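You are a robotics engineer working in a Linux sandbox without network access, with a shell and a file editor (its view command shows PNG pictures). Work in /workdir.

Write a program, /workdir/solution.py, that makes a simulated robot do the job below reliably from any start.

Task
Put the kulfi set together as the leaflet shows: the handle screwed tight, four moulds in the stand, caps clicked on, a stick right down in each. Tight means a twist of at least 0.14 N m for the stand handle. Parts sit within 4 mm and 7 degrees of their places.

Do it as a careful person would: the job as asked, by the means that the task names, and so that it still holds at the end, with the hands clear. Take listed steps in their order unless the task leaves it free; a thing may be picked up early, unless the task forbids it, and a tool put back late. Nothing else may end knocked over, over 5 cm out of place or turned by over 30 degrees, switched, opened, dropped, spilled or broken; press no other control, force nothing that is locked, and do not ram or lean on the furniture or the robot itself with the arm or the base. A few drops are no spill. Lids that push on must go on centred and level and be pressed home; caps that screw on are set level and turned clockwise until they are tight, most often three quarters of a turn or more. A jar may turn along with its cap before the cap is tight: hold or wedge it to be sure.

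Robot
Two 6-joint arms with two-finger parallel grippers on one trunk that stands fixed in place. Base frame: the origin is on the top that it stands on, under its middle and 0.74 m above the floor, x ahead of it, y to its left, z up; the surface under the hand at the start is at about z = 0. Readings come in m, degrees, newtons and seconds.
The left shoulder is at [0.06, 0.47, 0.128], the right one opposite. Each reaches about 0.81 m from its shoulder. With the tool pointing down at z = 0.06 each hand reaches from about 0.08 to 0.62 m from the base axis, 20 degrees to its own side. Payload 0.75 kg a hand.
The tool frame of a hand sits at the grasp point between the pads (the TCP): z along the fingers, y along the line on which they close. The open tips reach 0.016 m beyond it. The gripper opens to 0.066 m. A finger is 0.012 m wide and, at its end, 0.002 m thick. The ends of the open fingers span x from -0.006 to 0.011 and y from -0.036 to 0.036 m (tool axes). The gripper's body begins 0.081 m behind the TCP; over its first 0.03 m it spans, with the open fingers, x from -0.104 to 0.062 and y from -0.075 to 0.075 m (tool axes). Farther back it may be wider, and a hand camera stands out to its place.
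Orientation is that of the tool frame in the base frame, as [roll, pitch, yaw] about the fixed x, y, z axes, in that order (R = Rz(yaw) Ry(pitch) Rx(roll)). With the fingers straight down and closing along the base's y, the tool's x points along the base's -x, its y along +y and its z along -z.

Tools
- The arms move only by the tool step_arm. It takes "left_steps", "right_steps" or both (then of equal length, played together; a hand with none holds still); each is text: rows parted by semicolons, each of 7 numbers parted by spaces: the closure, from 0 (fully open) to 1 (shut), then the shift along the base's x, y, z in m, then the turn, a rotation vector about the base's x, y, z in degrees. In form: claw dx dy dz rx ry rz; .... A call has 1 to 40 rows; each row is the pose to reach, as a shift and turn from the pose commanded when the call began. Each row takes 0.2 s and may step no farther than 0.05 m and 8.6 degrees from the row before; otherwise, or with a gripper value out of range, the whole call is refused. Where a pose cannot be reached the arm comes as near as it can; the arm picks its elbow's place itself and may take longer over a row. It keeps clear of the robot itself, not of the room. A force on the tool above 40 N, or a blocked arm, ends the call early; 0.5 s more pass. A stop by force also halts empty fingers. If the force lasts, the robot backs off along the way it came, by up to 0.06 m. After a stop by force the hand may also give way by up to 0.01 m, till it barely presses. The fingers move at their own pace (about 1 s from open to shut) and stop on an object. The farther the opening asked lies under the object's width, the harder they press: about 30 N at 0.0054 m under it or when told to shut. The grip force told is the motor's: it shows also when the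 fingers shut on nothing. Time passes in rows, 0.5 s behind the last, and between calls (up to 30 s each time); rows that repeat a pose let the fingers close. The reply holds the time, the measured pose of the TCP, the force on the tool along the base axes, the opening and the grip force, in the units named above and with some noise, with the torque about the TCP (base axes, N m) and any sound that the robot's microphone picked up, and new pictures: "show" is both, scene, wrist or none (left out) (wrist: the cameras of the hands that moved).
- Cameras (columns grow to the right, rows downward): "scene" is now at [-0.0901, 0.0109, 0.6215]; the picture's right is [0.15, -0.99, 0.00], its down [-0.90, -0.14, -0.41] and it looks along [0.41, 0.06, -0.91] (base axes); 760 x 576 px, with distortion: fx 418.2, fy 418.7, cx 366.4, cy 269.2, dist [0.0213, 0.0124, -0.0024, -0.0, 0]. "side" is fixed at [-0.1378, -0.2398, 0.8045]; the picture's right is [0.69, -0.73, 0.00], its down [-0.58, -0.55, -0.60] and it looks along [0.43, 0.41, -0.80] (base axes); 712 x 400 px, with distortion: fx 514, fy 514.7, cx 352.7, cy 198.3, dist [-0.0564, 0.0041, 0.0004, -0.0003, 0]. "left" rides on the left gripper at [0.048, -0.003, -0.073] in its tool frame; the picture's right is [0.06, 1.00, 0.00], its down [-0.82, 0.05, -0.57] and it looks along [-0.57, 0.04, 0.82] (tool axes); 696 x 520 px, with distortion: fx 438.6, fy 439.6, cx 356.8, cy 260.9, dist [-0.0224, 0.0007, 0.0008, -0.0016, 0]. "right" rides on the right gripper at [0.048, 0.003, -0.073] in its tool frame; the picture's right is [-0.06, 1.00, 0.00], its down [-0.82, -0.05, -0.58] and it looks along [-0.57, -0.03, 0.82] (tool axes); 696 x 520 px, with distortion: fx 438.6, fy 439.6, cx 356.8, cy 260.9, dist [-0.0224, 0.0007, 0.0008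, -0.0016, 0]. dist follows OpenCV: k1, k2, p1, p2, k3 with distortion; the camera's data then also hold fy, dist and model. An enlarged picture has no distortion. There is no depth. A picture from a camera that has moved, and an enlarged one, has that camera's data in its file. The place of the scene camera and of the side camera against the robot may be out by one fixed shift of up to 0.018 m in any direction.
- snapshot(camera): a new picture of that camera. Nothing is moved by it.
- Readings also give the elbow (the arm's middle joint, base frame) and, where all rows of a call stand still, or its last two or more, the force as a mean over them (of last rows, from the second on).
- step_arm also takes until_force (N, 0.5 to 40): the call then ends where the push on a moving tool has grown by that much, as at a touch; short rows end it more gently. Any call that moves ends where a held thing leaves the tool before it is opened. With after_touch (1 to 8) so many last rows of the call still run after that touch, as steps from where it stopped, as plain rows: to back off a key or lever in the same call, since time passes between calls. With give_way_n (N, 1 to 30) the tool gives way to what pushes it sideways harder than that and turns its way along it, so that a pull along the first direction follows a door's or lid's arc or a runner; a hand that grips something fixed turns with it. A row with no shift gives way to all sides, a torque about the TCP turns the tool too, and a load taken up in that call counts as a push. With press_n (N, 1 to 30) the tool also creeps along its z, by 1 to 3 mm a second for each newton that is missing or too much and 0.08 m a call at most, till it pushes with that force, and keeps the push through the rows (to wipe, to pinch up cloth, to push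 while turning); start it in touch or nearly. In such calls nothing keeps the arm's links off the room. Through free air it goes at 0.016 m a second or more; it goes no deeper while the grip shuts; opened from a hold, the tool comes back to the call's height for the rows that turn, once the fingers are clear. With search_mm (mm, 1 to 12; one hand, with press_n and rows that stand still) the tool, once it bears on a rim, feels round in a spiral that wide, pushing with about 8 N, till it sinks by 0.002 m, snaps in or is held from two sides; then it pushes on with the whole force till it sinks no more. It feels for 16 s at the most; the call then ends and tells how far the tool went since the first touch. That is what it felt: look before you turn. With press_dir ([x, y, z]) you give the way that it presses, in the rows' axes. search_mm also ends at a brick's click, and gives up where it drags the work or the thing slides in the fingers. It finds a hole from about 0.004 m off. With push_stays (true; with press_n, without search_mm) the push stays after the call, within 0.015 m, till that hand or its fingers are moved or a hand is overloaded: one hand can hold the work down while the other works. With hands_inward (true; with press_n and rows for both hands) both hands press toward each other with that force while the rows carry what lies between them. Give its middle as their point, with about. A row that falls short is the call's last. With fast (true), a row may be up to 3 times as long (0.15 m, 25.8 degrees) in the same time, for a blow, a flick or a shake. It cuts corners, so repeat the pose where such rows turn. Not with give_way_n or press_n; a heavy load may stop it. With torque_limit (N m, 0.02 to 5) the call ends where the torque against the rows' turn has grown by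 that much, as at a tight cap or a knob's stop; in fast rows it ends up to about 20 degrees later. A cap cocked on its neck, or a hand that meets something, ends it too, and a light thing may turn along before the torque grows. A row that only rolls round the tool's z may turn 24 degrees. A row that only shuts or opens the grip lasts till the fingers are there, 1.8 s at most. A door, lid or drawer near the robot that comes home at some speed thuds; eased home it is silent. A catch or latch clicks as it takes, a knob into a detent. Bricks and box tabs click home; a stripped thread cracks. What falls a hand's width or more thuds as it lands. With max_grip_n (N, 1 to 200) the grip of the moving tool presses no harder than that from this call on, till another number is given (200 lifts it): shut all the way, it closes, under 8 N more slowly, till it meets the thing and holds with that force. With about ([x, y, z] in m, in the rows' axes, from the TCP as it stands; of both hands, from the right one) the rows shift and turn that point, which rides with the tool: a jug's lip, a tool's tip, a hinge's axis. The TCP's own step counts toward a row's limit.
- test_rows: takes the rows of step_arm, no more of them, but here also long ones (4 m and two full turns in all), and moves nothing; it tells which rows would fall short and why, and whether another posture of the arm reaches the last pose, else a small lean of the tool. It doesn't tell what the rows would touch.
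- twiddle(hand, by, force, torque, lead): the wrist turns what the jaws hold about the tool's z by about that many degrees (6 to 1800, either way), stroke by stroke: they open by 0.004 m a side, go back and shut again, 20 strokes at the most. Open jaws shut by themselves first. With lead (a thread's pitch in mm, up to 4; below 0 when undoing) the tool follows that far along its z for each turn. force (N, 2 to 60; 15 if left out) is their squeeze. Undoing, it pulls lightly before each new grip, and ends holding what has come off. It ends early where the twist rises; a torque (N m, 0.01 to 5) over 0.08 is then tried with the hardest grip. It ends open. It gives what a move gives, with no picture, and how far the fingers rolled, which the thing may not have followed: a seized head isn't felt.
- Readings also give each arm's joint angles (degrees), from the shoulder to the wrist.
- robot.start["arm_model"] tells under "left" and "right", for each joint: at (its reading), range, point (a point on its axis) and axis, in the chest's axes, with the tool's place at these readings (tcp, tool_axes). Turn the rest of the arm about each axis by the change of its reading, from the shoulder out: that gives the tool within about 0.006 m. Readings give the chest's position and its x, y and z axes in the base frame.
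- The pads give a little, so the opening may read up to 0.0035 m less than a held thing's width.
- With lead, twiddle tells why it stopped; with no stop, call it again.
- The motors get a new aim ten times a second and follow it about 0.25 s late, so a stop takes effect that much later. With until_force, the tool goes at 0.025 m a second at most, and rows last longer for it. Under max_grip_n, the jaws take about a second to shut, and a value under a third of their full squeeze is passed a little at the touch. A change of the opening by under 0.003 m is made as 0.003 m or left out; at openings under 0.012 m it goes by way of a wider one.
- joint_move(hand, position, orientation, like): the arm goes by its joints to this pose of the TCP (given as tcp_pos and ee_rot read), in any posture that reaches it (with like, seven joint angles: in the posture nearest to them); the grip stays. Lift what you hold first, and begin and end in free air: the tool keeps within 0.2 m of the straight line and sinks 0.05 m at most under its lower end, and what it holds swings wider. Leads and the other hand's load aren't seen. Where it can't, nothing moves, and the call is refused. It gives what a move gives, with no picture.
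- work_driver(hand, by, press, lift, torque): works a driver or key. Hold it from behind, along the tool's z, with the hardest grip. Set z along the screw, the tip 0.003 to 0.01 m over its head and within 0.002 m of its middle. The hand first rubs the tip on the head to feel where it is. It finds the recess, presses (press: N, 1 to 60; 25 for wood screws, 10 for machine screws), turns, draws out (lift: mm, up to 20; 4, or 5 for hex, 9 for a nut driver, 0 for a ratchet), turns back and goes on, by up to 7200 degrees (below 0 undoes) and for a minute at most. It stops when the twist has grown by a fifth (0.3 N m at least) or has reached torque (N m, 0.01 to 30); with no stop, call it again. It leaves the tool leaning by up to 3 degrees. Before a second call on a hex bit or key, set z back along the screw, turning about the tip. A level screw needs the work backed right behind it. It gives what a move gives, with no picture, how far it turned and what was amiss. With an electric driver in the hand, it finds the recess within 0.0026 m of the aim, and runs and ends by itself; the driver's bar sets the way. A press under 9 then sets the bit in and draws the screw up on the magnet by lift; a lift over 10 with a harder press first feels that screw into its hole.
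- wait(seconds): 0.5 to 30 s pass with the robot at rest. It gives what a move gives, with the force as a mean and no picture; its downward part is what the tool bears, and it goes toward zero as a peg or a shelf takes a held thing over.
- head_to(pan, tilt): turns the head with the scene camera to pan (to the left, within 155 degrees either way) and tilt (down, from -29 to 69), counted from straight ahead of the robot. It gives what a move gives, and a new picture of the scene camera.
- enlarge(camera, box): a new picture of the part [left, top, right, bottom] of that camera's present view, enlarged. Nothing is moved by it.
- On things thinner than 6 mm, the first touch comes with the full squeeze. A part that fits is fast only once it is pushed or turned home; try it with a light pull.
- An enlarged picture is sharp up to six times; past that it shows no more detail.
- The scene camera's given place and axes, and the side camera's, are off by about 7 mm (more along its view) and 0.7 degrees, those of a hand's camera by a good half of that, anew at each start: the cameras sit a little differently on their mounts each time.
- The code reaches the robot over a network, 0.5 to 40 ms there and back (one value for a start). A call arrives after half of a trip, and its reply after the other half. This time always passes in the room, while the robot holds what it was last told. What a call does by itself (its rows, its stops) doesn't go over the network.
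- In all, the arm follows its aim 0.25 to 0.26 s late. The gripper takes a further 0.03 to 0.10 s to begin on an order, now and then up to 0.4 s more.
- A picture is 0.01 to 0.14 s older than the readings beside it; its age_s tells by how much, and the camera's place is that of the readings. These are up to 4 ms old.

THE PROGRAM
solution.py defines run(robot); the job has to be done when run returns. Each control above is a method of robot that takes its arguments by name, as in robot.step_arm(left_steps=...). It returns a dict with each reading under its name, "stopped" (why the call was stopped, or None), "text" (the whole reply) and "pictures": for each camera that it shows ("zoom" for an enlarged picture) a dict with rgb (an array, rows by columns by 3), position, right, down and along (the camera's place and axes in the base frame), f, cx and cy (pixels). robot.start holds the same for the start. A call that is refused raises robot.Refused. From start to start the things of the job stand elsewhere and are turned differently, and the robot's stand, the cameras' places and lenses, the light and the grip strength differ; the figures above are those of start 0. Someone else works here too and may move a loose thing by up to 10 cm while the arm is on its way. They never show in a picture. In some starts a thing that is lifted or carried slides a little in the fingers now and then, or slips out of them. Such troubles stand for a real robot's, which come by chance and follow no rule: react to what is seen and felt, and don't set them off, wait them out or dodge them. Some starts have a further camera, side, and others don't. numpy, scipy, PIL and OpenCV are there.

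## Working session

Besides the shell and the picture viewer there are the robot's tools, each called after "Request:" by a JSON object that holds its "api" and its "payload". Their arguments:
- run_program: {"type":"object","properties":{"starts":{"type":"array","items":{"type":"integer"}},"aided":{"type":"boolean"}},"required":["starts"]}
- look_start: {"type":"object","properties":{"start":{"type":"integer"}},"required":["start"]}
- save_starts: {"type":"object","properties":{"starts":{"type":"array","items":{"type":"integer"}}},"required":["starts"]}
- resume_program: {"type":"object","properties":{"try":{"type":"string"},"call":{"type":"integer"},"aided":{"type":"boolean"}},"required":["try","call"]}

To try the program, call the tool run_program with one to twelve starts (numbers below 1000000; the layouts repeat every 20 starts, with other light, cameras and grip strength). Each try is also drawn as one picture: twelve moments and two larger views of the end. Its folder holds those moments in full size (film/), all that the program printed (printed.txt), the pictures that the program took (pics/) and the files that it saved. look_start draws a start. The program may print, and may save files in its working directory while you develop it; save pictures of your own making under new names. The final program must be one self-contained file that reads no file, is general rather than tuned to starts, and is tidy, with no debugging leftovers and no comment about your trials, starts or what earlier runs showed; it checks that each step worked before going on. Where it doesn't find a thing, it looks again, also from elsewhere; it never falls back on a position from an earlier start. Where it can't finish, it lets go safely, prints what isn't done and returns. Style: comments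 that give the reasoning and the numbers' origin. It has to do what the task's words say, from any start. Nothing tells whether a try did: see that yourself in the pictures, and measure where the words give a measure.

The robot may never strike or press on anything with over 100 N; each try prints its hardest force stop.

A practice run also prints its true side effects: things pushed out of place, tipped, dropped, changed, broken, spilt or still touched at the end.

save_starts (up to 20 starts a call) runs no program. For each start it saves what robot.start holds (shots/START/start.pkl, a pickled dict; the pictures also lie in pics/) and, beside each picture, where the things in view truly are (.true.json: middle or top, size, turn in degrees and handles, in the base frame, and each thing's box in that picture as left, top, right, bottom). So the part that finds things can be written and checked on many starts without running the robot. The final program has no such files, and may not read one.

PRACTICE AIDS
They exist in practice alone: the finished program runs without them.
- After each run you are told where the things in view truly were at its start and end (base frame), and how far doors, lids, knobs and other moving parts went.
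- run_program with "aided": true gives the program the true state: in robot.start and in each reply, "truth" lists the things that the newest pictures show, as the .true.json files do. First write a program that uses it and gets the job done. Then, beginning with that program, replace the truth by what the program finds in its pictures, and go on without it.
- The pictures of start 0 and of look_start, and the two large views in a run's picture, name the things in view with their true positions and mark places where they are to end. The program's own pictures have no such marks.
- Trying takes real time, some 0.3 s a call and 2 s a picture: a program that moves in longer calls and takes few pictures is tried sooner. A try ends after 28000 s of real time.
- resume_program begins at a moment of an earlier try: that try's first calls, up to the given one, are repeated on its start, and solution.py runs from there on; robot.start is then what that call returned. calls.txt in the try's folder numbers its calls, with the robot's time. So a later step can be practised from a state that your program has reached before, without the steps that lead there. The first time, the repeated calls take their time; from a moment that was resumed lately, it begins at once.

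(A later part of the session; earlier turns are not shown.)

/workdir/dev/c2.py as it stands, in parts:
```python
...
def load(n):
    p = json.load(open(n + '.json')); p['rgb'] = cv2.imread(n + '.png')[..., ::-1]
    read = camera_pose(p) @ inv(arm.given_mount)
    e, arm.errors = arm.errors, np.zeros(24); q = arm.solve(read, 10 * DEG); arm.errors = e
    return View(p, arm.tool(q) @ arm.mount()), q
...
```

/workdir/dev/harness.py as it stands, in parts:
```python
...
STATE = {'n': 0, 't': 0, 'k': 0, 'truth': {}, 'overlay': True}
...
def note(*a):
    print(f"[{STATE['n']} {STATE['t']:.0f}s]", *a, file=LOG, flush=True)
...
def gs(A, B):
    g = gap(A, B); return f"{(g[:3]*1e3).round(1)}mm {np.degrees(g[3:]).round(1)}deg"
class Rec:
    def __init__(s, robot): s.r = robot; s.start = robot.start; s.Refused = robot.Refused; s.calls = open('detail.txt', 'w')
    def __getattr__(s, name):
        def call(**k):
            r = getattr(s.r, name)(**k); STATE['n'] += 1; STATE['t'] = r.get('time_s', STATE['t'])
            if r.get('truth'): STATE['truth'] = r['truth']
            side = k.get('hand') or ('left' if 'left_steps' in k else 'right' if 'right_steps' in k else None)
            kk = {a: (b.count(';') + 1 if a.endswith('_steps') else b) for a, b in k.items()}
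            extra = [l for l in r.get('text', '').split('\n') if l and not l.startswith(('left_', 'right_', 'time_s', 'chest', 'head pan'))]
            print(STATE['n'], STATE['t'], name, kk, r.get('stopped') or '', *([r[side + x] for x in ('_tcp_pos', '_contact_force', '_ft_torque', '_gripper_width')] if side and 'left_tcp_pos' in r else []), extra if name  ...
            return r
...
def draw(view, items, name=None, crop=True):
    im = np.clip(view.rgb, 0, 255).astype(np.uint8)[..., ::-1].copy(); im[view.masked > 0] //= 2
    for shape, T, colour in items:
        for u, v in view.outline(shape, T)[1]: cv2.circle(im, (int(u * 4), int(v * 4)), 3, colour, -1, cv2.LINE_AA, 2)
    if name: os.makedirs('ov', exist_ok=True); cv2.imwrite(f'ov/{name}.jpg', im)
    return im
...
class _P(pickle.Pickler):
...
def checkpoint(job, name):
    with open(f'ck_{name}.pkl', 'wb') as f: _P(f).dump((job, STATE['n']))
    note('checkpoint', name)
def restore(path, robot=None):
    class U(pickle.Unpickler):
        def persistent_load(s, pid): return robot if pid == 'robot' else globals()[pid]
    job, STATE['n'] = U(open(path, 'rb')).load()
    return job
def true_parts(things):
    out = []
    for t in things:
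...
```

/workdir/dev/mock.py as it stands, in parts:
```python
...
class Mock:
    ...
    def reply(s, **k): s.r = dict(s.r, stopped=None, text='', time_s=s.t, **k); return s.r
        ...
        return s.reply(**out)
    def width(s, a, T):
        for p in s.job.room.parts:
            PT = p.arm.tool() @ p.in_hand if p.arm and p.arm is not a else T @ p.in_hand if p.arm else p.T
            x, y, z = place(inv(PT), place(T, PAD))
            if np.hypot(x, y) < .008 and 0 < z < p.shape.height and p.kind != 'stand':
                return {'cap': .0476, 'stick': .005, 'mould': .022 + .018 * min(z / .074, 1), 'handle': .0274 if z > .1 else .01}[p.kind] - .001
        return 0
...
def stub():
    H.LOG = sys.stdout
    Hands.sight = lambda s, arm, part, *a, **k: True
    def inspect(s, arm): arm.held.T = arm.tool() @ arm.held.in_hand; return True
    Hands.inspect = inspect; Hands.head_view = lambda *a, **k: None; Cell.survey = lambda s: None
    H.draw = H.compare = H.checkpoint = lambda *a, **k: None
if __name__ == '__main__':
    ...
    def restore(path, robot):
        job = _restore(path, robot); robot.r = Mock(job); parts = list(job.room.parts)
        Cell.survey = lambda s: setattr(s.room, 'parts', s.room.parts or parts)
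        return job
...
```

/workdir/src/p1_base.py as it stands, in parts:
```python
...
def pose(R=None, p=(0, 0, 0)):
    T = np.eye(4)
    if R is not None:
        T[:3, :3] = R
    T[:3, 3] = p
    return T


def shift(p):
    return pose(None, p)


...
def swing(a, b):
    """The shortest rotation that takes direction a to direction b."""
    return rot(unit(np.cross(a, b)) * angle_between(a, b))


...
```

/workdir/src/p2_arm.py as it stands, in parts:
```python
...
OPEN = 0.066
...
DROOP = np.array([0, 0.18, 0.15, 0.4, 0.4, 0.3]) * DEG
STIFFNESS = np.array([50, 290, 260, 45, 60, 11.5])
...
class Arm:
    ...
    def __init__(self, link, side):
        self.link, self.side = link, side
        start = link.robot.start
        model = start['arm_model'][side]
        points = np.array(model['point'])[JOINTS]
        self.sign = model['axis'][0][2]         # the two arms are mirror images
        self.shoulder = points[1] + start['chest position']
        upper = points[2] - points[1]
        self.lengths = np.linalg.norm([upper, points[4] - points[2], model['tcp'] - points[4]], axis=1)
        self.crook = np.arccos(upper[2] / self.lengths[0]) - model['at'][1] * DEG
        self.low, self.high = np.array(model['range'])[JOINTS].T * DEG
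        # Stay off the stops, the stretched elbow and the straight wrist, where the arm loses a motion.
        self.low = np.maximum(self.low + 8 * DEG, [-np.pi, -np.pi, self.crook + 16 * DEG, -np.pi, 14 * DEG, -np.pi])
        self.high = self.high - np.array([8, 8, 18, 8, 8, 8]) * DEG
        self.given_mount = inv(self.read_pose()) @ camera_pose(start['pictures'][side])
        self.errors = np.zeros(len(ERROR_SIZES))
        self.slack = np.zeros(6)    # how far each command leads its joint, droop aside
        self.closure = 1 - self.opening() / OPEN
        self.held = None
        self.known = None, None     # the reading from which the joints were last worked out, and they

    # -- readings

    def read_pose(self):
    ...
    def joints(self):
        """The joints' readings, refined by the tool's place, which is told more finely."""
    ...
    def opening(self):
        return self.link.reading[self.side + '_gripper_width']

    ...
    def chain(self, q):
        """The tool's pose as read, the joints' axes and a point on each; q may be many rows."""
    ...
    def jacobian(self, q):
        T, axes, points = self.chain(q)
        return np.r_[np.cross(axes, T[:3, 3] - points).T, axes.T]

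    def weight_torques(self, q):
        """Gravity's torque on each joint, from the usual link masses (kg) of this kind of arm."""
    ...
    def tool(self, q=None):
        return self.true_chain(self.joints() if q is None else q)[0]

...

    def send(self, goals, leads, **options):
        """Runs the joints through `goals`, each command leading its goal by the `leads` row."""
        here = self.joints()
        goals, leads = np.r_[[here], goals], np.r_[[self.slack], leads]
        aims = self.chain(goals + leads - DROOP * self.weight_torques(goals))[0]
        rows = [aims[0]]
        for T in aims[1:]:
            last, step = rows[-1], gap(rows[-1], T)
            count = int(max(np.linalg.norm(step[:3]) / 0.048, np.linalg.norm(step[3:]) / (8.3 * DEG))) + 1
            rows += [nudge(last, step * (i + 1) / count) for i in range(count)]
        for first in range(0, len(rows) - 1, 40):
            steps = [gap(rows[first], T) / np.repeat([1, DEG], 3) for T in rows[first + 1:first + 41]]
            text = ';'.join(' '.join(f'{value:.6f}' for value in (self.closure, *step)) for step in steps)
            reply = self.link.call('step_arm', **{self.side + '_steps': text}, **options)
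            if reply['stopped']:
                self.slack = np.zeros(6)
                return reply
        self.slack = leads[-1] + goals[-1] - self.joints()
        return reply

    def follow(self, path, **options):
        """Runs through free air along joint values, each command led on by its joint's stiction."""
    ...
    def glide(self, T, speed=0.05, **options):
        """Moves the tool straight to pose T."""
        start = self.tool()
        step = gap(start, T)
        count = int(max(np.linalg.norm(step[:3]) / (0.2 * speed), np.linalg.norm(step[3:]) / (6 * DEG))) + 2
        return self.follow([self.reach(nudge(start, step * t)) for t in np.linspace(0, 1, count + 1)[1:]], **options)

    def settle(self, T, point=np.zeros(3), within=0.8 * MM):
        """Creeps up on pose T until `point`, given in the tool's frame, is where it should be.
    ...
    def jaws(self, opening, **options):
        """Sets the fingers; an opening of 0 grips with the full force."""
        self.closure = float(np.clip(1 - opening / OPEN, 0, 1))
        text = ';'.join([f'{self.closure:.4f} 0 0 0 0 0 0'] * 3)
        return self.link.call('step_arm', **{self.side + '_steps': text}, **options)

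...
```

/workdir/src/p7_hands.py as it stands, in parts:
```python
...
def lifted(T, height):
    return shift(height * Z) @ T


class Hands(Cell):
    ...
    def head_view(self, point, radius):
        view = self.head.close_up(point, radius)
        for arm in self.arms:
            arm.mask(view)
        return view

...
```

View /workdir/m.png

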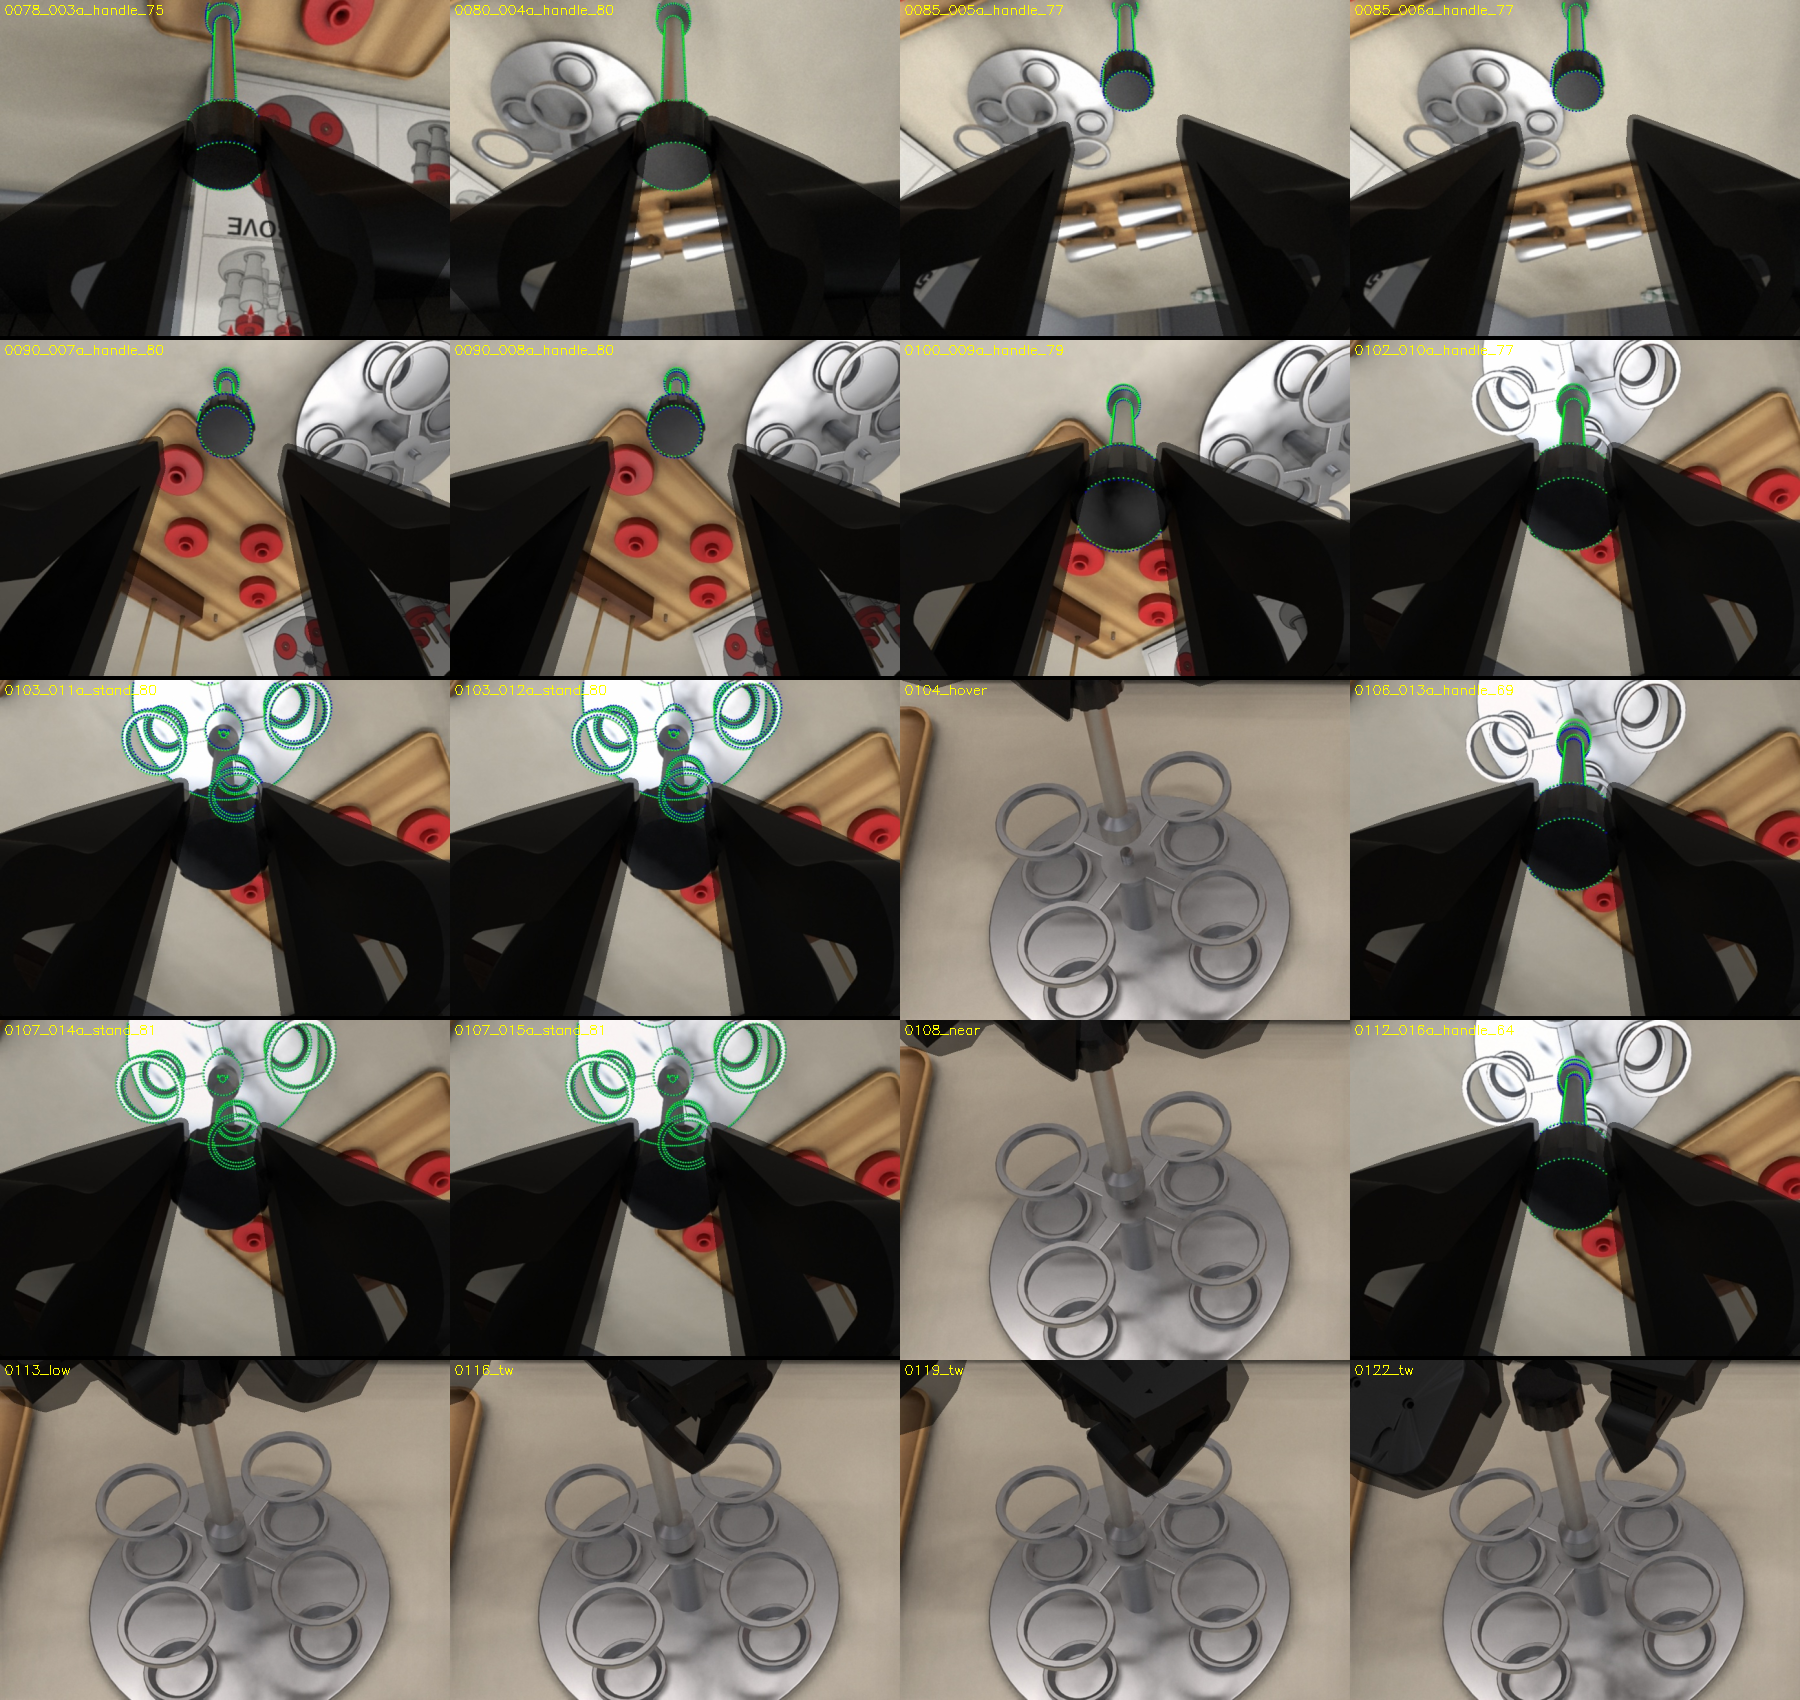

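```bash
cd /workdir && cat > solution.py <<'EOF'
import sys; sys.path.insert(0, '/workdir/dev')
import harness as H
from harness import *
def extra(r): return [l for l in r.get('text', '').split('\n') if l and not l.startswith(('left_', 'right_', 'time_s', 'chest', 'head pan')) and 'joints allow' not in l]
def tr(c):
    c.link.call('snapshot', camera='scene')
    return [(t['centre'], t['yaw']) for t in STATE['truth'] if t['name'] in ('kulfi stand', 'stand handle')]
def run(robot):
    robot = Rec(robot); c = restore('/workdir/runs/014_start0/ck_onstud.pkl', robot)
    arm = c.left; T0 = arm.tool(); q = arm.joints().copy(); note(np.degrees(q), arm.sign, np.degrees(arm.low), np.degrees(arm.high))
    way = arm.sign
    def turn(deg, F, step=6):
        q[5] = arm.joints()[5]
        lead = arm.jacobian(q).T @ [0, 0, -F, 0, 0, 0] / STIFFNESS
        n = int(abs(deg) / step)
        goals = [q + np.r_[np.zeros(5), way * deg * DEG * (i + 1) / n] for i in range(n)]
        r = arm.send(goals + goals[-1:] * 2, [lead] * (n + 2))
        note('turn', deg, F, 'q5', np.degrees(arm.joints()[5]).round(1), 'slack', np.degrees(arm.slack).round(2), r['left_ft_torque'], r.get('left_mean force'), gs(T0, arm.tool())[:18], arm.opening(), r['stopped'], extra(r), [k for k in r if 'mean' in k], tr(c) if deg > 0 else '')
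    def regrip():
        arm.jaws(0.045); q[5] = arm.joints()[5]; arm.follow([q]); 
        turn(-150 - way * np.degrees(arm.joints()[5]), 0, 8); arm.settle(shift(T0[:3, 3] - 2 * MM * Z) @ pose(arm.tool()[:3, :3])); arm.jaws(0); q[:] = arm.joints()
    while way * arm.joints()[5] < 100 * DEG: turn(50, 3)
    for stroke in range(4):
        regrip()
        for i in range(3): turn(100, 3, 8)
        note('yaw', tr(c))
        checkpoint(c, f'stroke{stroke}')
EOF
python3 dev/mock.py 2>&1 | cut -c1-160 | tail -8
```

```text
[147 81s] turn 100 3 q5 -49.8 slack [ 0.    0.26  0.2   0.02  0.02 -0.24] [0.27, 0.39, -0.09] None [ 0.  -0.4 -0.6]mm 0.009000000000000001 None [] [] [([0.313, 
[149 87s] turn 100 3 q5 -149.5 slack [ 0.    0.26  0.2   0.02  0.02 -0.24] [0.27, 0.39, -0.09] None [ 0.1  0.2 -0.8]mm 0.009000000000000001 None [] [] [([0.313,
[150 87s] yaw [([0.313, 0.115, 0.032], -74.0), ([0.313, 0.115, 0.119], -118.0)]
[153 97s] turn -299.5165340028914 0 q5 149.8 slack [0.   0.   0.   0.   0.   0.24] [0.27, 0.39, -0.09] None [ 0.5  0.2 -0.8]mm 0.044999988000000005 None [] [] 
[156 104s] turn 100 3 q5 50.0 slack [ 0.    0.26  0.2   0.02  0.02 -0.24] [0.27, 0.39, -0.09] None [ 0.6 -0.4 -0.6]mm 0.009000000000000001 None [] [] [([0.313, 
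[158 110s] turn 100 3 q5 -49.8 slack [ 0.    0.26  0.2   0.02  0.02 -0.24] [0.27, 0.39, -0.09] None [ 0.  -0.4 -0.6]mm 0.009000000000000001 None [] [] [([0.313,
[160 115s] turn 100 3 q5 -149.5 slack [ 0.    0.26  0.2   0.02  0.02 -0.24] [0.27, 0.39, -0.09] None [ 0.1  0.2 -0.8]mm 0.009000000000000001 None [] [] [([0.313
[161 115s] yaw [([0.313, 0.115, 0.032], -74.0), ([0.313, 0.115, 0.119], -118.0)]
```

Request:
{"api": "resume_program", "payload": {"try": "014_start0", "call": 114, "aided": true}}

```text
start 0: the program ran to its end; ended at 366 s after 79 calls; force stops 0; side effects: kulfi handle is still touched; picture: runs/015_start0/film.png
truly, at the start (base frame, m): kulfi stand middle [0.313, 0.115, 0.032], turned -74.0 degrees; kulfi mould middle [0.246, 0.375, 0.03], turned -90.0 degrees; kulfi stick middle [0.215, -0.18, 0.072], turned -90.0 degrees; kulfi mould middle [0.246, 0.295, 0.03], turned -90.0 degrees; kulfi stick middle [0.259, -0.182, 0.072], turned -90.0 degrees; kulfi mould middle [0.374, 0.375, 0.03], turned -90.0 degrees; kulfi stick middle [0.303, -0.18, 0.072], turned -90.0 degrees; kulfi mould middle [0.374, 0.295, 0.03], turned -90.0 degrees; kulfi stick middle [0.35, -0.18, 0.072], turned -90.0 degrees; mould cap middle [0.217, -0.045, 0.015], turned -90.0 degrees; mould cap middle [0.279, -0.1, 0.015], turned -90.0 degrees; mould cap middle [0.341, -0.045, 0.015], turned -90.0 degrees; mould cap middle [0.403, -0.1, 0.015], turned -90.0 degrees; stand handle middle [0.408, -0.18, 0.065], turned -90.0 degrees; cap tray middle [0.31, -0.115, 0.018], turned -90.0 degrees; mould tray middle [0.31, 0.335, 0.013], turned -90.0 degrees
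truly, at the end (base frame, m): kulfi stand middle [0.293, 0.101, 0.034], turned -95.0 degrees; kulfi mould middle [0.246, 0.375, 0.03], turned -90.0 degrees; kulfi stick middle [0.214, -0.18, 0.072], turned -90.0 degrees; kulfi mould middle [0.246, 0.295, 0.03], turned -90.0 degrees; kulfi stick middle [0.259, -0.181, 0.072], turned -90.0 degrees; kulfi mould middle [0.374, 0.375, 0.03], turned -90.0 degrees; kulfi stick middle [0.304, -0.181, 0.072], turned -90.0 degrees; kulfi mould middle [0.374, 0.295, 0.03], turned -90.0 degrees; kulfi stick middle [0.349, -0.181, 0.072], turned -90.0 degrees; mould cap middle [0.217, -0.045, 0.015], turned -90.0 degrees; mould cap middle [0.279, -0.101, 0.015], turned -90.0 degrees; mould cap middle [0.341, -0.046, 0.015], turned -90.0 degrees; mould cap middle [0.403, -0.101, 0.015], turned -90.0 degrees; stand handle middle [0.294, 0.103, 0.117], turned 102.0 degrees; kulfi leaflet middle [0.566, 0.026, 0.133], turned -91.0 degrees; mould tray middle [0.31, 0.335, 0.013], turned -90.0 degrees
```

```bash
cd /workdir/runs/015_start0 && cut -c1-330 log.txt; cat printed.txt
```

```text
[114 0s] [ 55.5908  14.9483  81.9144  -1.3686  81.6119 -79.0774] -1.0 [-167.      -96.       27.2202 -167.       14.     -167.    ] [167.  62. 160. 167. 118. 167.]
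[116 219s] turn 50 3 q5 -128.7 slack [ 0.14  0.51 -0.21 -0.28  0.7  -0.41] [0.11, 0.11, 0.17] [0.2, -0.82, 5.42] [ 0.4 -0.1 -0.3]mm 0.0263 None [] ['left_mean force', 'right_mean force'] [([0.313, 0.115, 0.032], -74.0), ([0.313, 0.115, 0.118], -168.0)]
[119 229s] turn -279.07374862139534 0 q5 149.5 slack [ 0.04  0.17 -0.42 -0.34  0.07  0.46] [0.08, 0.0, -0.1] [-4.69, 6.05, -1.76] [-1.1  1.2 -1. ]mm 0.0452 None [] ['left_mean force', 'right_mean force'] 
[129 242s] turn 100 3 q5 50.4 slack [-0.07  0.18  0.22  0.21 -0.08 -0.93] [0.03, 0.16, 0.15] [-1.41, 2.07, 3.24] [ 0.5 -0.5 -1.9]mm 0.025 None [] ['left_mean force', 'right_mean force'] [([0.313, 0.115, 0.032], -74.0), ([0.313, 0.115, 0.118], 94.0)]
[131 248s] turn 100 3 q5 -48.8 slack [ 0.04  0.41 -0.24  0.09  0.73 -0.77] [0.1, 0.11, 0.14] [0.17, -1.15, 5.24] [ 0.7 -0.9 -2.5]mm 0.0248 None [] ['left_mean force', 'right_mean force'] [([0.314, 0.114, 0.032], -74.0), ([0.314, 0.114, 0.118], -5.0)]
[133 253s] turn 100 3 q5 -148.3 slack [ 0.19  0.52 -0.48 -0.25  1.08 -0.52] [0.07, 0.0, 0.11] [-1.34, 1.22, 1.92] [ 0.8 -0.5 -3.1]mm 0.0247 None [] ['left_mean force', 'right_mean force'] [([0.314, 0.114, 0.032], -74.0), ([0.314, 0.114, 0.118], -103.0)]
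[134 253s] yaw [([0.314, 0.114, 0.032], -74.0), ([0.314, 0.114, 0.118], -103.0)]
[134 253s] checkpoint stroke0
[137 264s] turn -298.7053020777927 0 q5 149.5 slack [ 0.7  -0.87  0.89 -1.17  0.3   0.52] [-0.1, -0.05, -0.12] [5.92, -7.67, 0.96] [ 4.5 -3.8 -3.4]mm 0.0447 None [] ['left_mean force', 'right_mean force'] 
[150 281s] turn 100 3 q5 51.0 slack [-0.43 -0.38  1.01  0.31 -1.45 -1.32] [0.09, 0.11, 0.16] [-2.41, 3.15, 0.03] [-1.7 -0.6 -3.5]mm 0.0244 None [] ['left_mean force', 'right_mean force'] [([0.31, 0.115, 0.032], -76.0), ([0.31, 0.115, 0.117], 160.0)]
[152 286s] turn 100 3 q5 -47.4 slack [-0.93  0.25 -0.01  1.18  0.23 -1.58] [0.16, 0.15, 0.11] [3.45, -5.52, 3.93] [-2.2 -2.1 -4.1]mm 0.0243 None [] ['left_mean force', 'right_mean force'] [([0.311, 0.114, 0.032], -77.0), ([0.311, 0.114, 0.117], 62.0)]
[154 292s] turn 100 3 q5 -147.3 slack [-0.05  0.76 -0.95 -0.63  1.18 -0.09] [0.09, -0.27, 0.1] [-0.22, -0.44, 0.4] [-2.3 -0.6 -5.1]mm 0.0241 None [] ['left_mean force', 'right_mean force'] [([0.311, 0.114, 0.032], -77.0), ([0.311, 0.114, 0.117], -36.0)]
[155 292s] yaw [([0.311, 0.114, 0.032], -77.0), ([0.311, 0.114, 0.117], -36.0)]
[155 292s] checkpoint stroke1
[158 303s] turn -297.30436049787204 0 q5 149.6 slack [-0.15 -0.11  1.57 -1.12 -1.52  0.39] [-0.04, 0.02, -0.09] [0.97, -2.13, 1.44] [-2.7 -3.9  4.5]mm 0.0451 None [] ['left_mean force', 'right_mean force'] 
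[165 314s] turn 100 3 q5 50.9 slack [-0.88  0.05  0.44  1.33 -1.35 -2.03] [0.4, 0.13, 0.1] [0.96, -1.24, 3.01] [-4.5  1.1 -1.7]mm 0.0263 None [] ['left_mean force', 'right_mean force'] [([0.307, 0.116, 0.032], -80.0), ([0.307, 0.116, 0.117], -136.0)]
[167 319s] turn 100 3 q5 -47.4 slack [-0.82  1.35 -1.56  0.83  1.55 -1.69] [0.33, 0.28, 0.15] [5.33, -6.85, 5.58] [-5.5 -0.4 -2.2]mm 0.0263 None [] ['left_mean force', 'right_mean force'] [([0.308, 0.115, 0.032], -80.0), ([0.308, 0.115, 0.116], 125.0)]
[169 325s] turn 100 3 q5 -147.1 slack [-0.01  1.28 -1.72 -1.37  0.87 -0.31] [-0.11, -0.18, 0.13] [-5.58, 6.59, 0.04] [-8.4  1.5 -3.4]mm 0.0254 None [] ['left_mean force', 'right_mean force'] [([0.305, 0.116, 0.032], -82.0), ([0.305, 0.116, 0.116], 26.0)]
[170 325s] yaw [([0.305, 0.116, 0.032], -82.0), ([0.305, 0.116, 0.116], 26.0)]
[170 325s] checkpoint stroke2
[173 336s] turn -297.0955580880279 0 q5 149.6 slack [-0.15 -1.58  2.6  -1.4  -1.64  0.39] [0.07, -0.02, -0.09] [3.13, -5.04, 2.73] [-2.2 -8.7  0.4]mm 0.0452 None [] ['left_mean force', 'right_mean force'] 
[188 354s] turn 100 3 q5 50.6 slack [-0.69 -1.57  2.68  1.07 -2.17 -1.89] [0.45, 0.17, 0.14] [0.08, 0.08, 2.5] [ -5.2 -10.9   0.6 0.0254 None [] ['left_mean force', 'right_mean force'] [([0.313, 0.104, 0.032], -81.0), ([0.313, 0.104, 0.116], -67.0)]
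[190 360s] turn 100 3 q5 -47.5 slack [ 0.02 -0.28  0.49  1.44  1.62 -1.93] [0.18, 0.1, 0.12] [7.93, -7.89, 5.07] [  2. -10.  -1.]mm 0.0254 None [] ['left_mean force', 'right_mean force'] [([0.314, 0.099, 0.032], -80.0), ([0.314, 0.099, 0.116], -164.0)]
[192 366s] turn 100 3 q5 -146.9 slack [-0.19 -0.17  0.19 -1.57  0.81 -0.59] [0.16, -0.07, 0.21] [-4.03, 2.51, -0.15] [-10.  -13.3  -0.7 0.0242 None [] ['left_mean force', 'right_mean force'] [([0.293, 0.101, 0.034], -95.0), ([0.294, 0.103, 0.117], 102.0)]
[193 366s] yaw [([0.293, 0.101, 0.034], -95.0), ([0.294, 0.103, 0.117], 102.0)]
[193 366s] checkpoint stroke3
```

```bash
cd /workdir && ls -la runs/00[6-9]_start0 runs/01[01]_start0 | grep -v -E 'film|pics|^total|^d'; cat runs/011_start0/solution.py | head -60; cat dev/a8.py
```

```text
runs/006_start0:
-rw-r--r--  1 agent agent     172 Jan  1  1970 calls.txt
-rw-r--r--  1 agent agent     814 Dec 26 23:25 detail.txt
-rw-r--r--  1 agent agent       0 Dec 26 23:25 log.txt
-rw-r--r--  1 agent agent    2651 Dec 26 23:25 pano.pkl
-rw-r--r--  1 agent agent 2160085 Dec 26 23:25 pano.png
-rw-r--r--  1 agent agent     560 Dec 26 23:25 printed.txt
-rw-r--r--  1 agent agent    1766 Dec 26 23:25 solution.py
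-rw-r--r--  1 agent agent    2431 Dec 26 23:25 truth.json

runs/007_start0:
-rw-r--r--  1 agent agent    2218 Jan  1  1970 calls.txt
-rw-r--r--  1 agent agent 5708181 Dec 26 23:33 ck_cal.pkl
-rw-r--r--  1 agent agent   13999 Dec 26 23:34 detail.txt
-rw-r--r--  1 agent agent    7143 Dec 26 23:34 log.txt
-rw-r--r--  1 agent agent     372 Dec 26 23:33 pano61.pkl
-rw-r--r--  1 agent agent 2152483 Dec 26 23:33 pano61.png
-rw-r--r--  1 agent agent     372 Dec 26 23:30 pano9.pkl
-rw-r--r--  1 agent agent 2152962 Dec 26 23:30 pano9.png
-rw-r--r--  1 agent agent     633 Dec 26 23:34 printed.txt
-rw-r--r--  1 agent agent    1183 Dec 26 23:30 solution.py

runs/008_start0:
-rw-r--r--  1 agent agent    2806 Jan  1  1970 calls.txt
-rw-r--r--  1 agent agent   14336 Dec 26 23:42 detail.txt
-rw-r--r--  1 agent agent    1774 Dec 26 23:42 log.txt
-rw-r--r--  1 agent agent       0 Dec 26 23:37 printed.txt
-rw-r--r--  1 agent agent     921 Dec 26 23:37 solution.py

runs/009_start0:
-rw-r--r--  1 agent agent   2764 Jan  1  1970 calls.txt
-rw-r--r--  1 agent agent  13929 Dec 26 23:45 detail.txt
-rw-r--r--  1 agent agent      0 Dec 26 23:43 log.txt
-rw-r--r--  1 agent agent      0 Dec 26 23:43 printed.txt
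-rw-r--r--  1 agent agent   1062 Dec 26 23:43 solution.py
-rw-r--r--  1 agent agent  11504 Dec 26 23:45 stairs.npy

runs/010_start0:
-rw-r--r--  1 agent agent   4465 Jan  1  1970 calls.txt
-rw-r--r--  1 agent agent  28008 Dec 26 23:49 detail.txt
-rw-r--r--  1 agent agent      0 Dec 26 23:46 log.txt
-rw-r--r--  1 agent agent      0 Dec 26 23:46 printed.txt
-rw-r--r--  1 agent agent    917 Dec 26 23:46 solution.py
-rw-r--r--  1 agent agent  15488 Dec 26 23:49 stairs.npy

runs/011_start0:
-rw-r--r--  1 agent agent    1275 Jan  1  1970 calls.txt
-rw-r--r--  1 agent agent     583 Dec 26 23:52 detail.txt
-rw-r--r--  1 agent agent    3960 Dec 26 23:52 log.txt
-rw-r--r--  1 agent agent     406 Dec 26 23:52 pano68.pkl
-rw-r--r--  1 agent agent 2155689 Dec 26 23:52 pano68.png
-rw-r--r--  1 agent agent     686 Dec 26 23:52 printed.txt
-rw-r--r--  1 agent agent    1991 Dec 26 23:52 solution.py
import sys; sys.path.insert(0, '/workdir/dev')
import harness as H
from harness import *
def zoom(c, point, r, name):
    v = c.head_view(point, r); draw(v, [], f"{STATE['n']:04d}_{name}"); return v
def run(robot):
    robot = Rec(robot); c = restore('/workdir/runs/007_start0/ck_cal.pkl', robot); c.__class__ = Hands
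    c.room.parts = []; c.survey(); compare(c)
    # stiffness: press on the table
    arm = c.left; arm.jaws(0)
    T = pose(hand_axes(-1.2, 40 * DEG), [0.17, 0.1, 0.03]); c.go(arm, arm.reach(T)); T = lifted(T, -0.016); arm.glide(T, .02)
    q = arm.joints(); lead0 = arm.slack.copy(); J = arm.jacobian(q)
    for F in (0, 5, 10, 15, 20, 25, 30, 20, 10, 0):
        lead = lead0 + J.T @ [0, 0, -F, 0, 0, 0] / STIFFNESS
        r = arm.send([q] * 4, [lead] * 4)
        note(F, r['stopped'], r.get('left_mean force'), r['left_contact_force'], r['left_ft_torque'], 'e', np.degrees(arm.slack).round(2), 'tau', (J.T @ np.r_[r['left_contact_force'], r['left_ft_torque']]).round(2), gs(T, arm.tool()))
    arm.glide(lifted(T, .04))
    seats = [c.stand.T @ shift([x * MM, y * MM, 4 * MM]) for x, y in RINGS]
    seats.sort(key=lambda S: S[1, 3])
    for mould, seat in zip(c.room.all('mould'), seats[:2]):
        g = Grip(62, 60, 37)
        c.take(arm, mould, g); c.inspect(arm)
        cost, T = c.berth(arm, mould.in_hand, seat, 0.065, g.opening); note('berth', cost, ps(T))
        c.go(arm, arm.reach(lifted(T, 0.065))); c.inspect(arm); zoom(c, seat[:3, 3] + 0.07 * Z, .07, 'hover')
        foot = mould.in_hand[:3, 3]
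        arm.settle(lifted(T, 0.06), foot, 1.5 * MM); arm.glide(lifted(T, 0.012)); arm.settle(lifted(T, 0.012), foot); arm.glide(lifted(T, 0.002), .02)
        note('before release', gs(T, arm.tool())); zoom(c, seat[:3, 3] + 0.05 * Z, .07, 'low')
        c.let_go(arm, g.opening); mould.T = seat.copy(); c.sight(arm, mould); mould.seat = inv(c.stand.T) @ seat
    c.park(arm); zoom(c, c.stand.centre(), .1, 'done'); compare(c)
    checkpoint(c, 'moulds')
exec(open('a7.py').read().split("x = np.array([9")[0])
from kin0 import poseof
st, pics = load('004_start0'); ws = [66.] * 6; grp = list(range(6))
for tag, cam, p, r, k in pics:
    if tag == 'fingers' and r['right_gripper_width'] > .01:
        v = View(p); P, R = poseof(r, 'right'); sets.append((v, np.array([.0478, .003, -.0733]), R.T @ v.C, None)); ws.append(66 * (1 - float(k['right_steps'].split()[0]))); grp.append(6)
print(ws)
x = np.array([9.2, -.5, 15, 32.6, 1.9, 17, 20, -14.4, 3.7]); dm = np.zeros((7, 6))
xw = lambda x, w: x + np.eye(9)[3] * (w - 66) / 2
for sig in (25, 20, 15, 10, 8, 6, 4, 3, 2, 1.5, 1, 1):
    obs = []
    for (v, p, C, _), gi, w in zip(sets, grp, ws):
        m = dm[gi]; P, T = pts(xw(x, w)); pr = lambda P: v.px((P - p - m[:3]) @ rv(m[3:]) @ C); s = sig if gi == 6 else min(sig, 3)
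        uv = pr(P); d = pr(P + 1e-4 * T) - uv; n = d[:, ::-1] * [1, -1]; n /= np.linalg.norm(n, axis=1)[:, None]
        off, g = edges(v, uv, n, max(3, 2.5 * s)); q = (g > 25) * g * np.exp(-.5 * (off / s) ** 2); e = off[np.arange(len(q)), q.argmax(1)]
        obs.append((uv + e[:, None] * n, n, (q.max(1) > 1) & (uv[:, 0] > 5) & (uv[:, 0] < 690) & (uv[:, 1] < 515)))
    def f(y):
        E = []; M = y[9:].reshape(7, 6)
        for (v, p, C, _), (u, n, w), gi, wd in zip(sets, obs, grp, ws):
            m = M[gi]; E.append((((v.px((pts(xw(y[:9], wd))[0] - p - m[:3]) @ rv(m[3:]) @ C) - u) * n).sum(1) * w))
        return np.r_[np.concatenate(E), (M[:6] * ([2000] * 3 + [500] * 3)).ravel(), M[6] * ([100] * 3 + [100] * 3)]
    y = least_squares(f, np.r_[x, dm.ravel()], loss='soft_l1', x_scale=np.r_[np.ones(9), np.full(42, .001)]).x; x, dm = y[:9], y[9:].reshape(7, 6)
print(np.round(x, 2), np.std(f(y))); print(np.round(dm * ([1e3] * 3 + [57.3] * 3), 2))
```

```bash
cd /workdir && python3 - <<'EOF'
s = open('src/p2_arm.py').read()
s = s.replace('''        self.slack = np.zeros(6)    # how far each command leads its joint, droop aside
        self.closure = 1 - self.opening() / OPEN
        self.held = None
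        self.known = None, None     # the reading from which the joints were last worked out, and they
''', '''        self.closure = 1 - self.opening() / OPEN
        self.held = None
        self.known = None, None     # the reading from which the joints were last worked out, and they
        self.command = self.undrooped(self.joints())    # the joint values of the commanded pose
        self.slack = np.zeros(6)    # how far each command leads its joint, droop aside
''')
s = s.replace('''    def send(self, goals, leads, **options):
        """Runs the joints through `goals`, each command leading its goal by the `leads` row."""
        here = self.joints()
        goals, leads = np.r_[[here], goals], np.r_[[self.slack], leads]
        aims = self.chain(goals + leads - DROOP * self.weight_torques(goals))[0]
''', '''    def undrooped(self, q):
        return q - DROOP * self.weight_torques(q)

    def anchor(self):
        """Rows count from a commanded pose that is never told; a joint move sets it to a known one."""
        self.command, self.slack = self.undrooped(self.joints()), np.zeros(6)
        T = self.chain(self.command)[0]
        self.link.call('joint_move', hand=self.side, position=T[:3, 3].tolist(),
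                       orientation=Rotation.from_matrix(T[:3, :3]).as_euler('xyz', degrees=True).tolist(),
                       like=np.insert(self.command / DEG, 2, 0).tolist())

    def send(self, goals, leads, **options):
        """Runs the joints through `goals`, each command leading its goal by the `leads` row."""
        commands = self.undrooped(np.r_[[self.joints()], goals]) + np.r_[[self.slack], leads]
        commands += self.command - commands[0]
        aims = self.chain(commands)[0]
''')
s = s.replace('''                self.slack = np.zeros(6)
                return reply
        self.slack = leads[-1] + goals[-1] - self.joints()
''', '''                self.command, self.slack = self.undrooped(self.joints()), np.zeros(6)
                return reply
        self.command, self.slack = commands[-1], leads[-1] + goals[-1] - self.joints()
''')
open('src/p2_arm.py', 'w').write(s)
s = open('dev/harness.py').read()
s = s.replace('''            side = k.get('hand')''', '''            pickle.dump((name, k, {a: b for a, b in r.items() if a != 'pictures'}), s.all); s.all.flush()
            side = k.get('hand')''').replace("s.calls = open('detail.txt', 'w')", "s.calls = open('detail.txt', 'w'); s.all = open('all.pkl', 'wb')")
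s = s.replace("'chest', 'head pan'))]", "'chest', 'head pan')) and 'joints allow' not in l]")
s = s.replace('''    job, STATE['n'] = U(open(path, 'rb')).load()
''', '''    job, STATE['n'] = U(open(path, 'rb')).load()
    for a in job.arms:
        if not hasattr(a, 'command'): a.command = a.undrooped(a.joints()) + a.slack
''')
s += '''
def extra(r): return [l for l in r.get('text', '').split('\\n') if l and not l.startswith(('left_', 'right_', 'time_s', 'chest', 'head pan')) and 'joints allow' not in l]
def zoom(c, point, r, name):
    v = c.head_view(point, r); draw(v, [], f"{STATE['n']:04d}_{name}"); return v
'''
open('dev/harness.py', 'w').write(s)
s = open('dev/mock.py').read()
s = s.replace("    def width(s, a, T):", "    def joint_move(s, hand, position, orientation, like):\n        s.cmd[hand] = pose(Rotation.from_euler('xyz', orientation, degrees=True).as_matrix(), position); return s.reply()\n    def width(s, a, T):")
s = s.replace("H.draw = H.compare", "H.zoom = H.draw = H.compare")
open('dev/mock.py', 'w').write(s)
EOF
cat > solution.py <<'EOF'
import sys; sys.path.insert(0, '/workdir/dev')
import harness as H
from harness import *
def tr(c):
    c.link.call('snapshot', camera='scene')
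    return [(t['centre'], t['yaw']) for t in STATE['truth'] if t['name'] in ('kulfi stand', 'stand handle')]
def run(robot):
    robot = Rec(robot); c = restore('/workdir/runs/014_start0/ck_onstud.pkl', robot)
    arm = c.left; way = arm.sign
    def turn(deg, F=0, step=8, truth=False, **opt):
        q = arm.joints(); T0 = arm.tool(); n = max(1, int(abs(deg) / step))
        lead = arm.slack + arm.jacobian(q).T @ [0, 0, -F, 0, 0, 0] / STIFFNESS
        goals = [q + np.r_[np.zeros(5), way * deg * DEG * (i + 1) / n] for i in range(n)]
        r = arm.send(goals, [lead] * n, **opt)
        note('turn', round(deg), F, 'q5', np.degrees(arm.joints()[5]).round(1), 'cmd-q', np.degrees(arm.command - arm.undrooped(arm.joints())).round(2), r['left_ft_torque'], r['left_contact_force'], gs(T0, arm.tool())[:18], arm.opening(), r['stopped'], extra(r), tr(c) if truth else '')
        return r
    T0 = arm.tool(); arm.send([arm.joints()] * 2, [np.zeros(6)] * 2); arm.jaws(0.05); arm.glide(lifted(T0, 0.03))
    turn(-150 - way * np.degrees(arm.joints()[5]))
    for d in (75, 75, 75, 75, -300): turn(d)
    arm.anchor(); note('anchored', np.degrees(arm.command - arm.undrooped(arm.joints())).round(2))
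    for d in (75, 75, 75, 75, -300): turn(d)
    held, arm.held = arm.held, None
    for stroke in range(7):
        T = shift(T0[:3, 3] - stroke * 0.6 * MM * Z) @ pose(swing(arm.tool()[:3, 2], -Z) @ arm.tool()[:3, :3])
        arm.glide(T); arm.settle(T); arm.jaws(0)
        done = False
        for i in range(3):
            r = turn(100, 0, 8, True, torque_limit=0.25)
            if r['stopped']: done = True; break
        if done or abs(STATE['truth'][0]['yaw'] + 74) > 20: break
        arm.jaws(0.045); turn(-150 - way * np.degrees(arm.joints()[5]))
    checkpoint(c, 'down')
EOF
python3 dev/mock.py 2>&1 | cut -c1-160 | tail -5
```

```text
[189 220s] turn -300 0 q5 149.5 cmd-q [-0.3   0.58  0.47  0.08 -0.1   0.24] [0.27, 0.39, -0.09] [2.0, -1.9, 13.1] [0.4 0.  0. ]mm [  0.044999988000000005 None [
[193 227s] turn 100 0 q5 50.0 cmd-q [-0.3   0.58  0.47  0.08 -0.1  -0.24] [0.27, 0.39, -0.09] [2.0, -1.9, 13.1] [ 0.1 -0.6  0.1]mm 0.009000000000000001 None [] 
[195 232s] turn 100 0 q5 -50.0 cmd-q [-0.3   0.58  0.47  0.08 -0.1  -0.24] [0.27, 0.39, -0.09] [2.0, -1.9, 13.1] [-0.6 -0.  -0. ]mm 0.009000000000000001 None []
[197 238s] turn 100 0 q5 -150.0 cmd-q [-0.3   0.58  0.47  0.08 -0.1  -0.24] [0.27, 0.39, -0.09] [2.0, -1.9, 13.1] [ 0.1  0.6 -0.1]mm 0.009000000000000001 None [
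[199 247s] turn -300 0 q5 149.5 cmd-q [-0.3   0.58  0.47  0.08 -0.1   0.24] [0.27, 0.39, -0.09] [2.0, -1.9, 13.1] [0.4 0.  0. ]mm [  0.044999988000000005 None [
```

Request:
{"api": "resume_program", "payload": {"try": "014_start0", "call": 114, "aided": true}}

```text
start 0: the program ran to its end; ended at 356 s after 46 calls; force stops 0; side effects: kulfi handle is still touched; picture: runs/016_start0/film.png
truly, at the start (base frame, m): kulfi stand middle [0.313, 0.115, 0.032], turned -74.0 degrees; kulfi mould middle [0.246, 0.375, 0.03], turned -90.0 degrees; kulfi stick middle [0.215, -0.18, 0.072], turned -90.0 degrees; kulfi mould middle [0.246, 0.295, 0.03], turned -90.0 degrees; kulfi stick middle [0.259, -0.182, 0.072], turned -90.0 degrees; kulfi mould middle [0.374, 0.375, 0.03], turned -90.0 degrees; kulfi stick middle [0.303, -0.18, 0.072], turned -90.0 degrees; kulfi mould middle [0.374, 0.295, 0.03], turned -90.0 degrees; kulfi stick middle [0.35, -0.18, 0.072], turned -90.0 degrees; mould cap middle [0.217, -0.045, 0.015], turned -90.0 degrees; mould cap middle [0.279, -0.1, 0.015], turned -90.0 degrees; mould cap middle [0.341, -0.045, 0.015], turned -90.0 degrees; mould cap middle [0.403, -0.1, 0.015], turned -90.0 degrees; stand handle middle [0.408, -0.18, 0.065], turned -90.0 degrees; cap tray middle [0.31, -0.115, 0.018], turned -90.0 degrees; mould tray middle [0.31, 0.335, 0.013], turned -90.0 degrees
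truly, at the end (base frame, m): kulfi stand middle [0.308, 0.116, 0.032], turned -96.0 degrees; kulfi mould middle [0.246, 0.375, 0.03], turned -90.0 degrees; kulfi stick middle [0.214, -0.18, 0.072], turned -90.0 degrees; kulfi mould middle [0.246, 0.295, 0.03], turned -90.0 degrees; kulfi stick middle [0.259, -0.181, 0.072], turned -90.0 degrees; kulfi mould middle [0.374, 0.375, 0.03], turned -90.0 degrees; kulfi stick middle [0.304, -0.181, 0.072], turned -90.0 degrees; kulfi mould middle [0.374, 0.295, 0.03], turned -90.0 degrees; kulfi stick middle [0.349, -0.181, 0.072], turned -90.0 degrees; mould cap middle [0.217, -0.045, 0.015], turned -90.0 degrees; mould cap middle [0.279, -0.101, 0.015], turned -90.0 degrees; mould cap middle [0.341, -0.046, 0.015], turned -90.0 degrees; mould cap middle [0.403, -0.101, 0.015], turned -90.0 degrees; stand handle middle [0.308, 0.116, 0.116], turned 61.0 degrees; mould tray middle [0.31, 0.335, 0.013], turned -90.0 degrees; kulfi leaflet middle [0.566, 0.026, 0.133], turned -91.0 degrees
```

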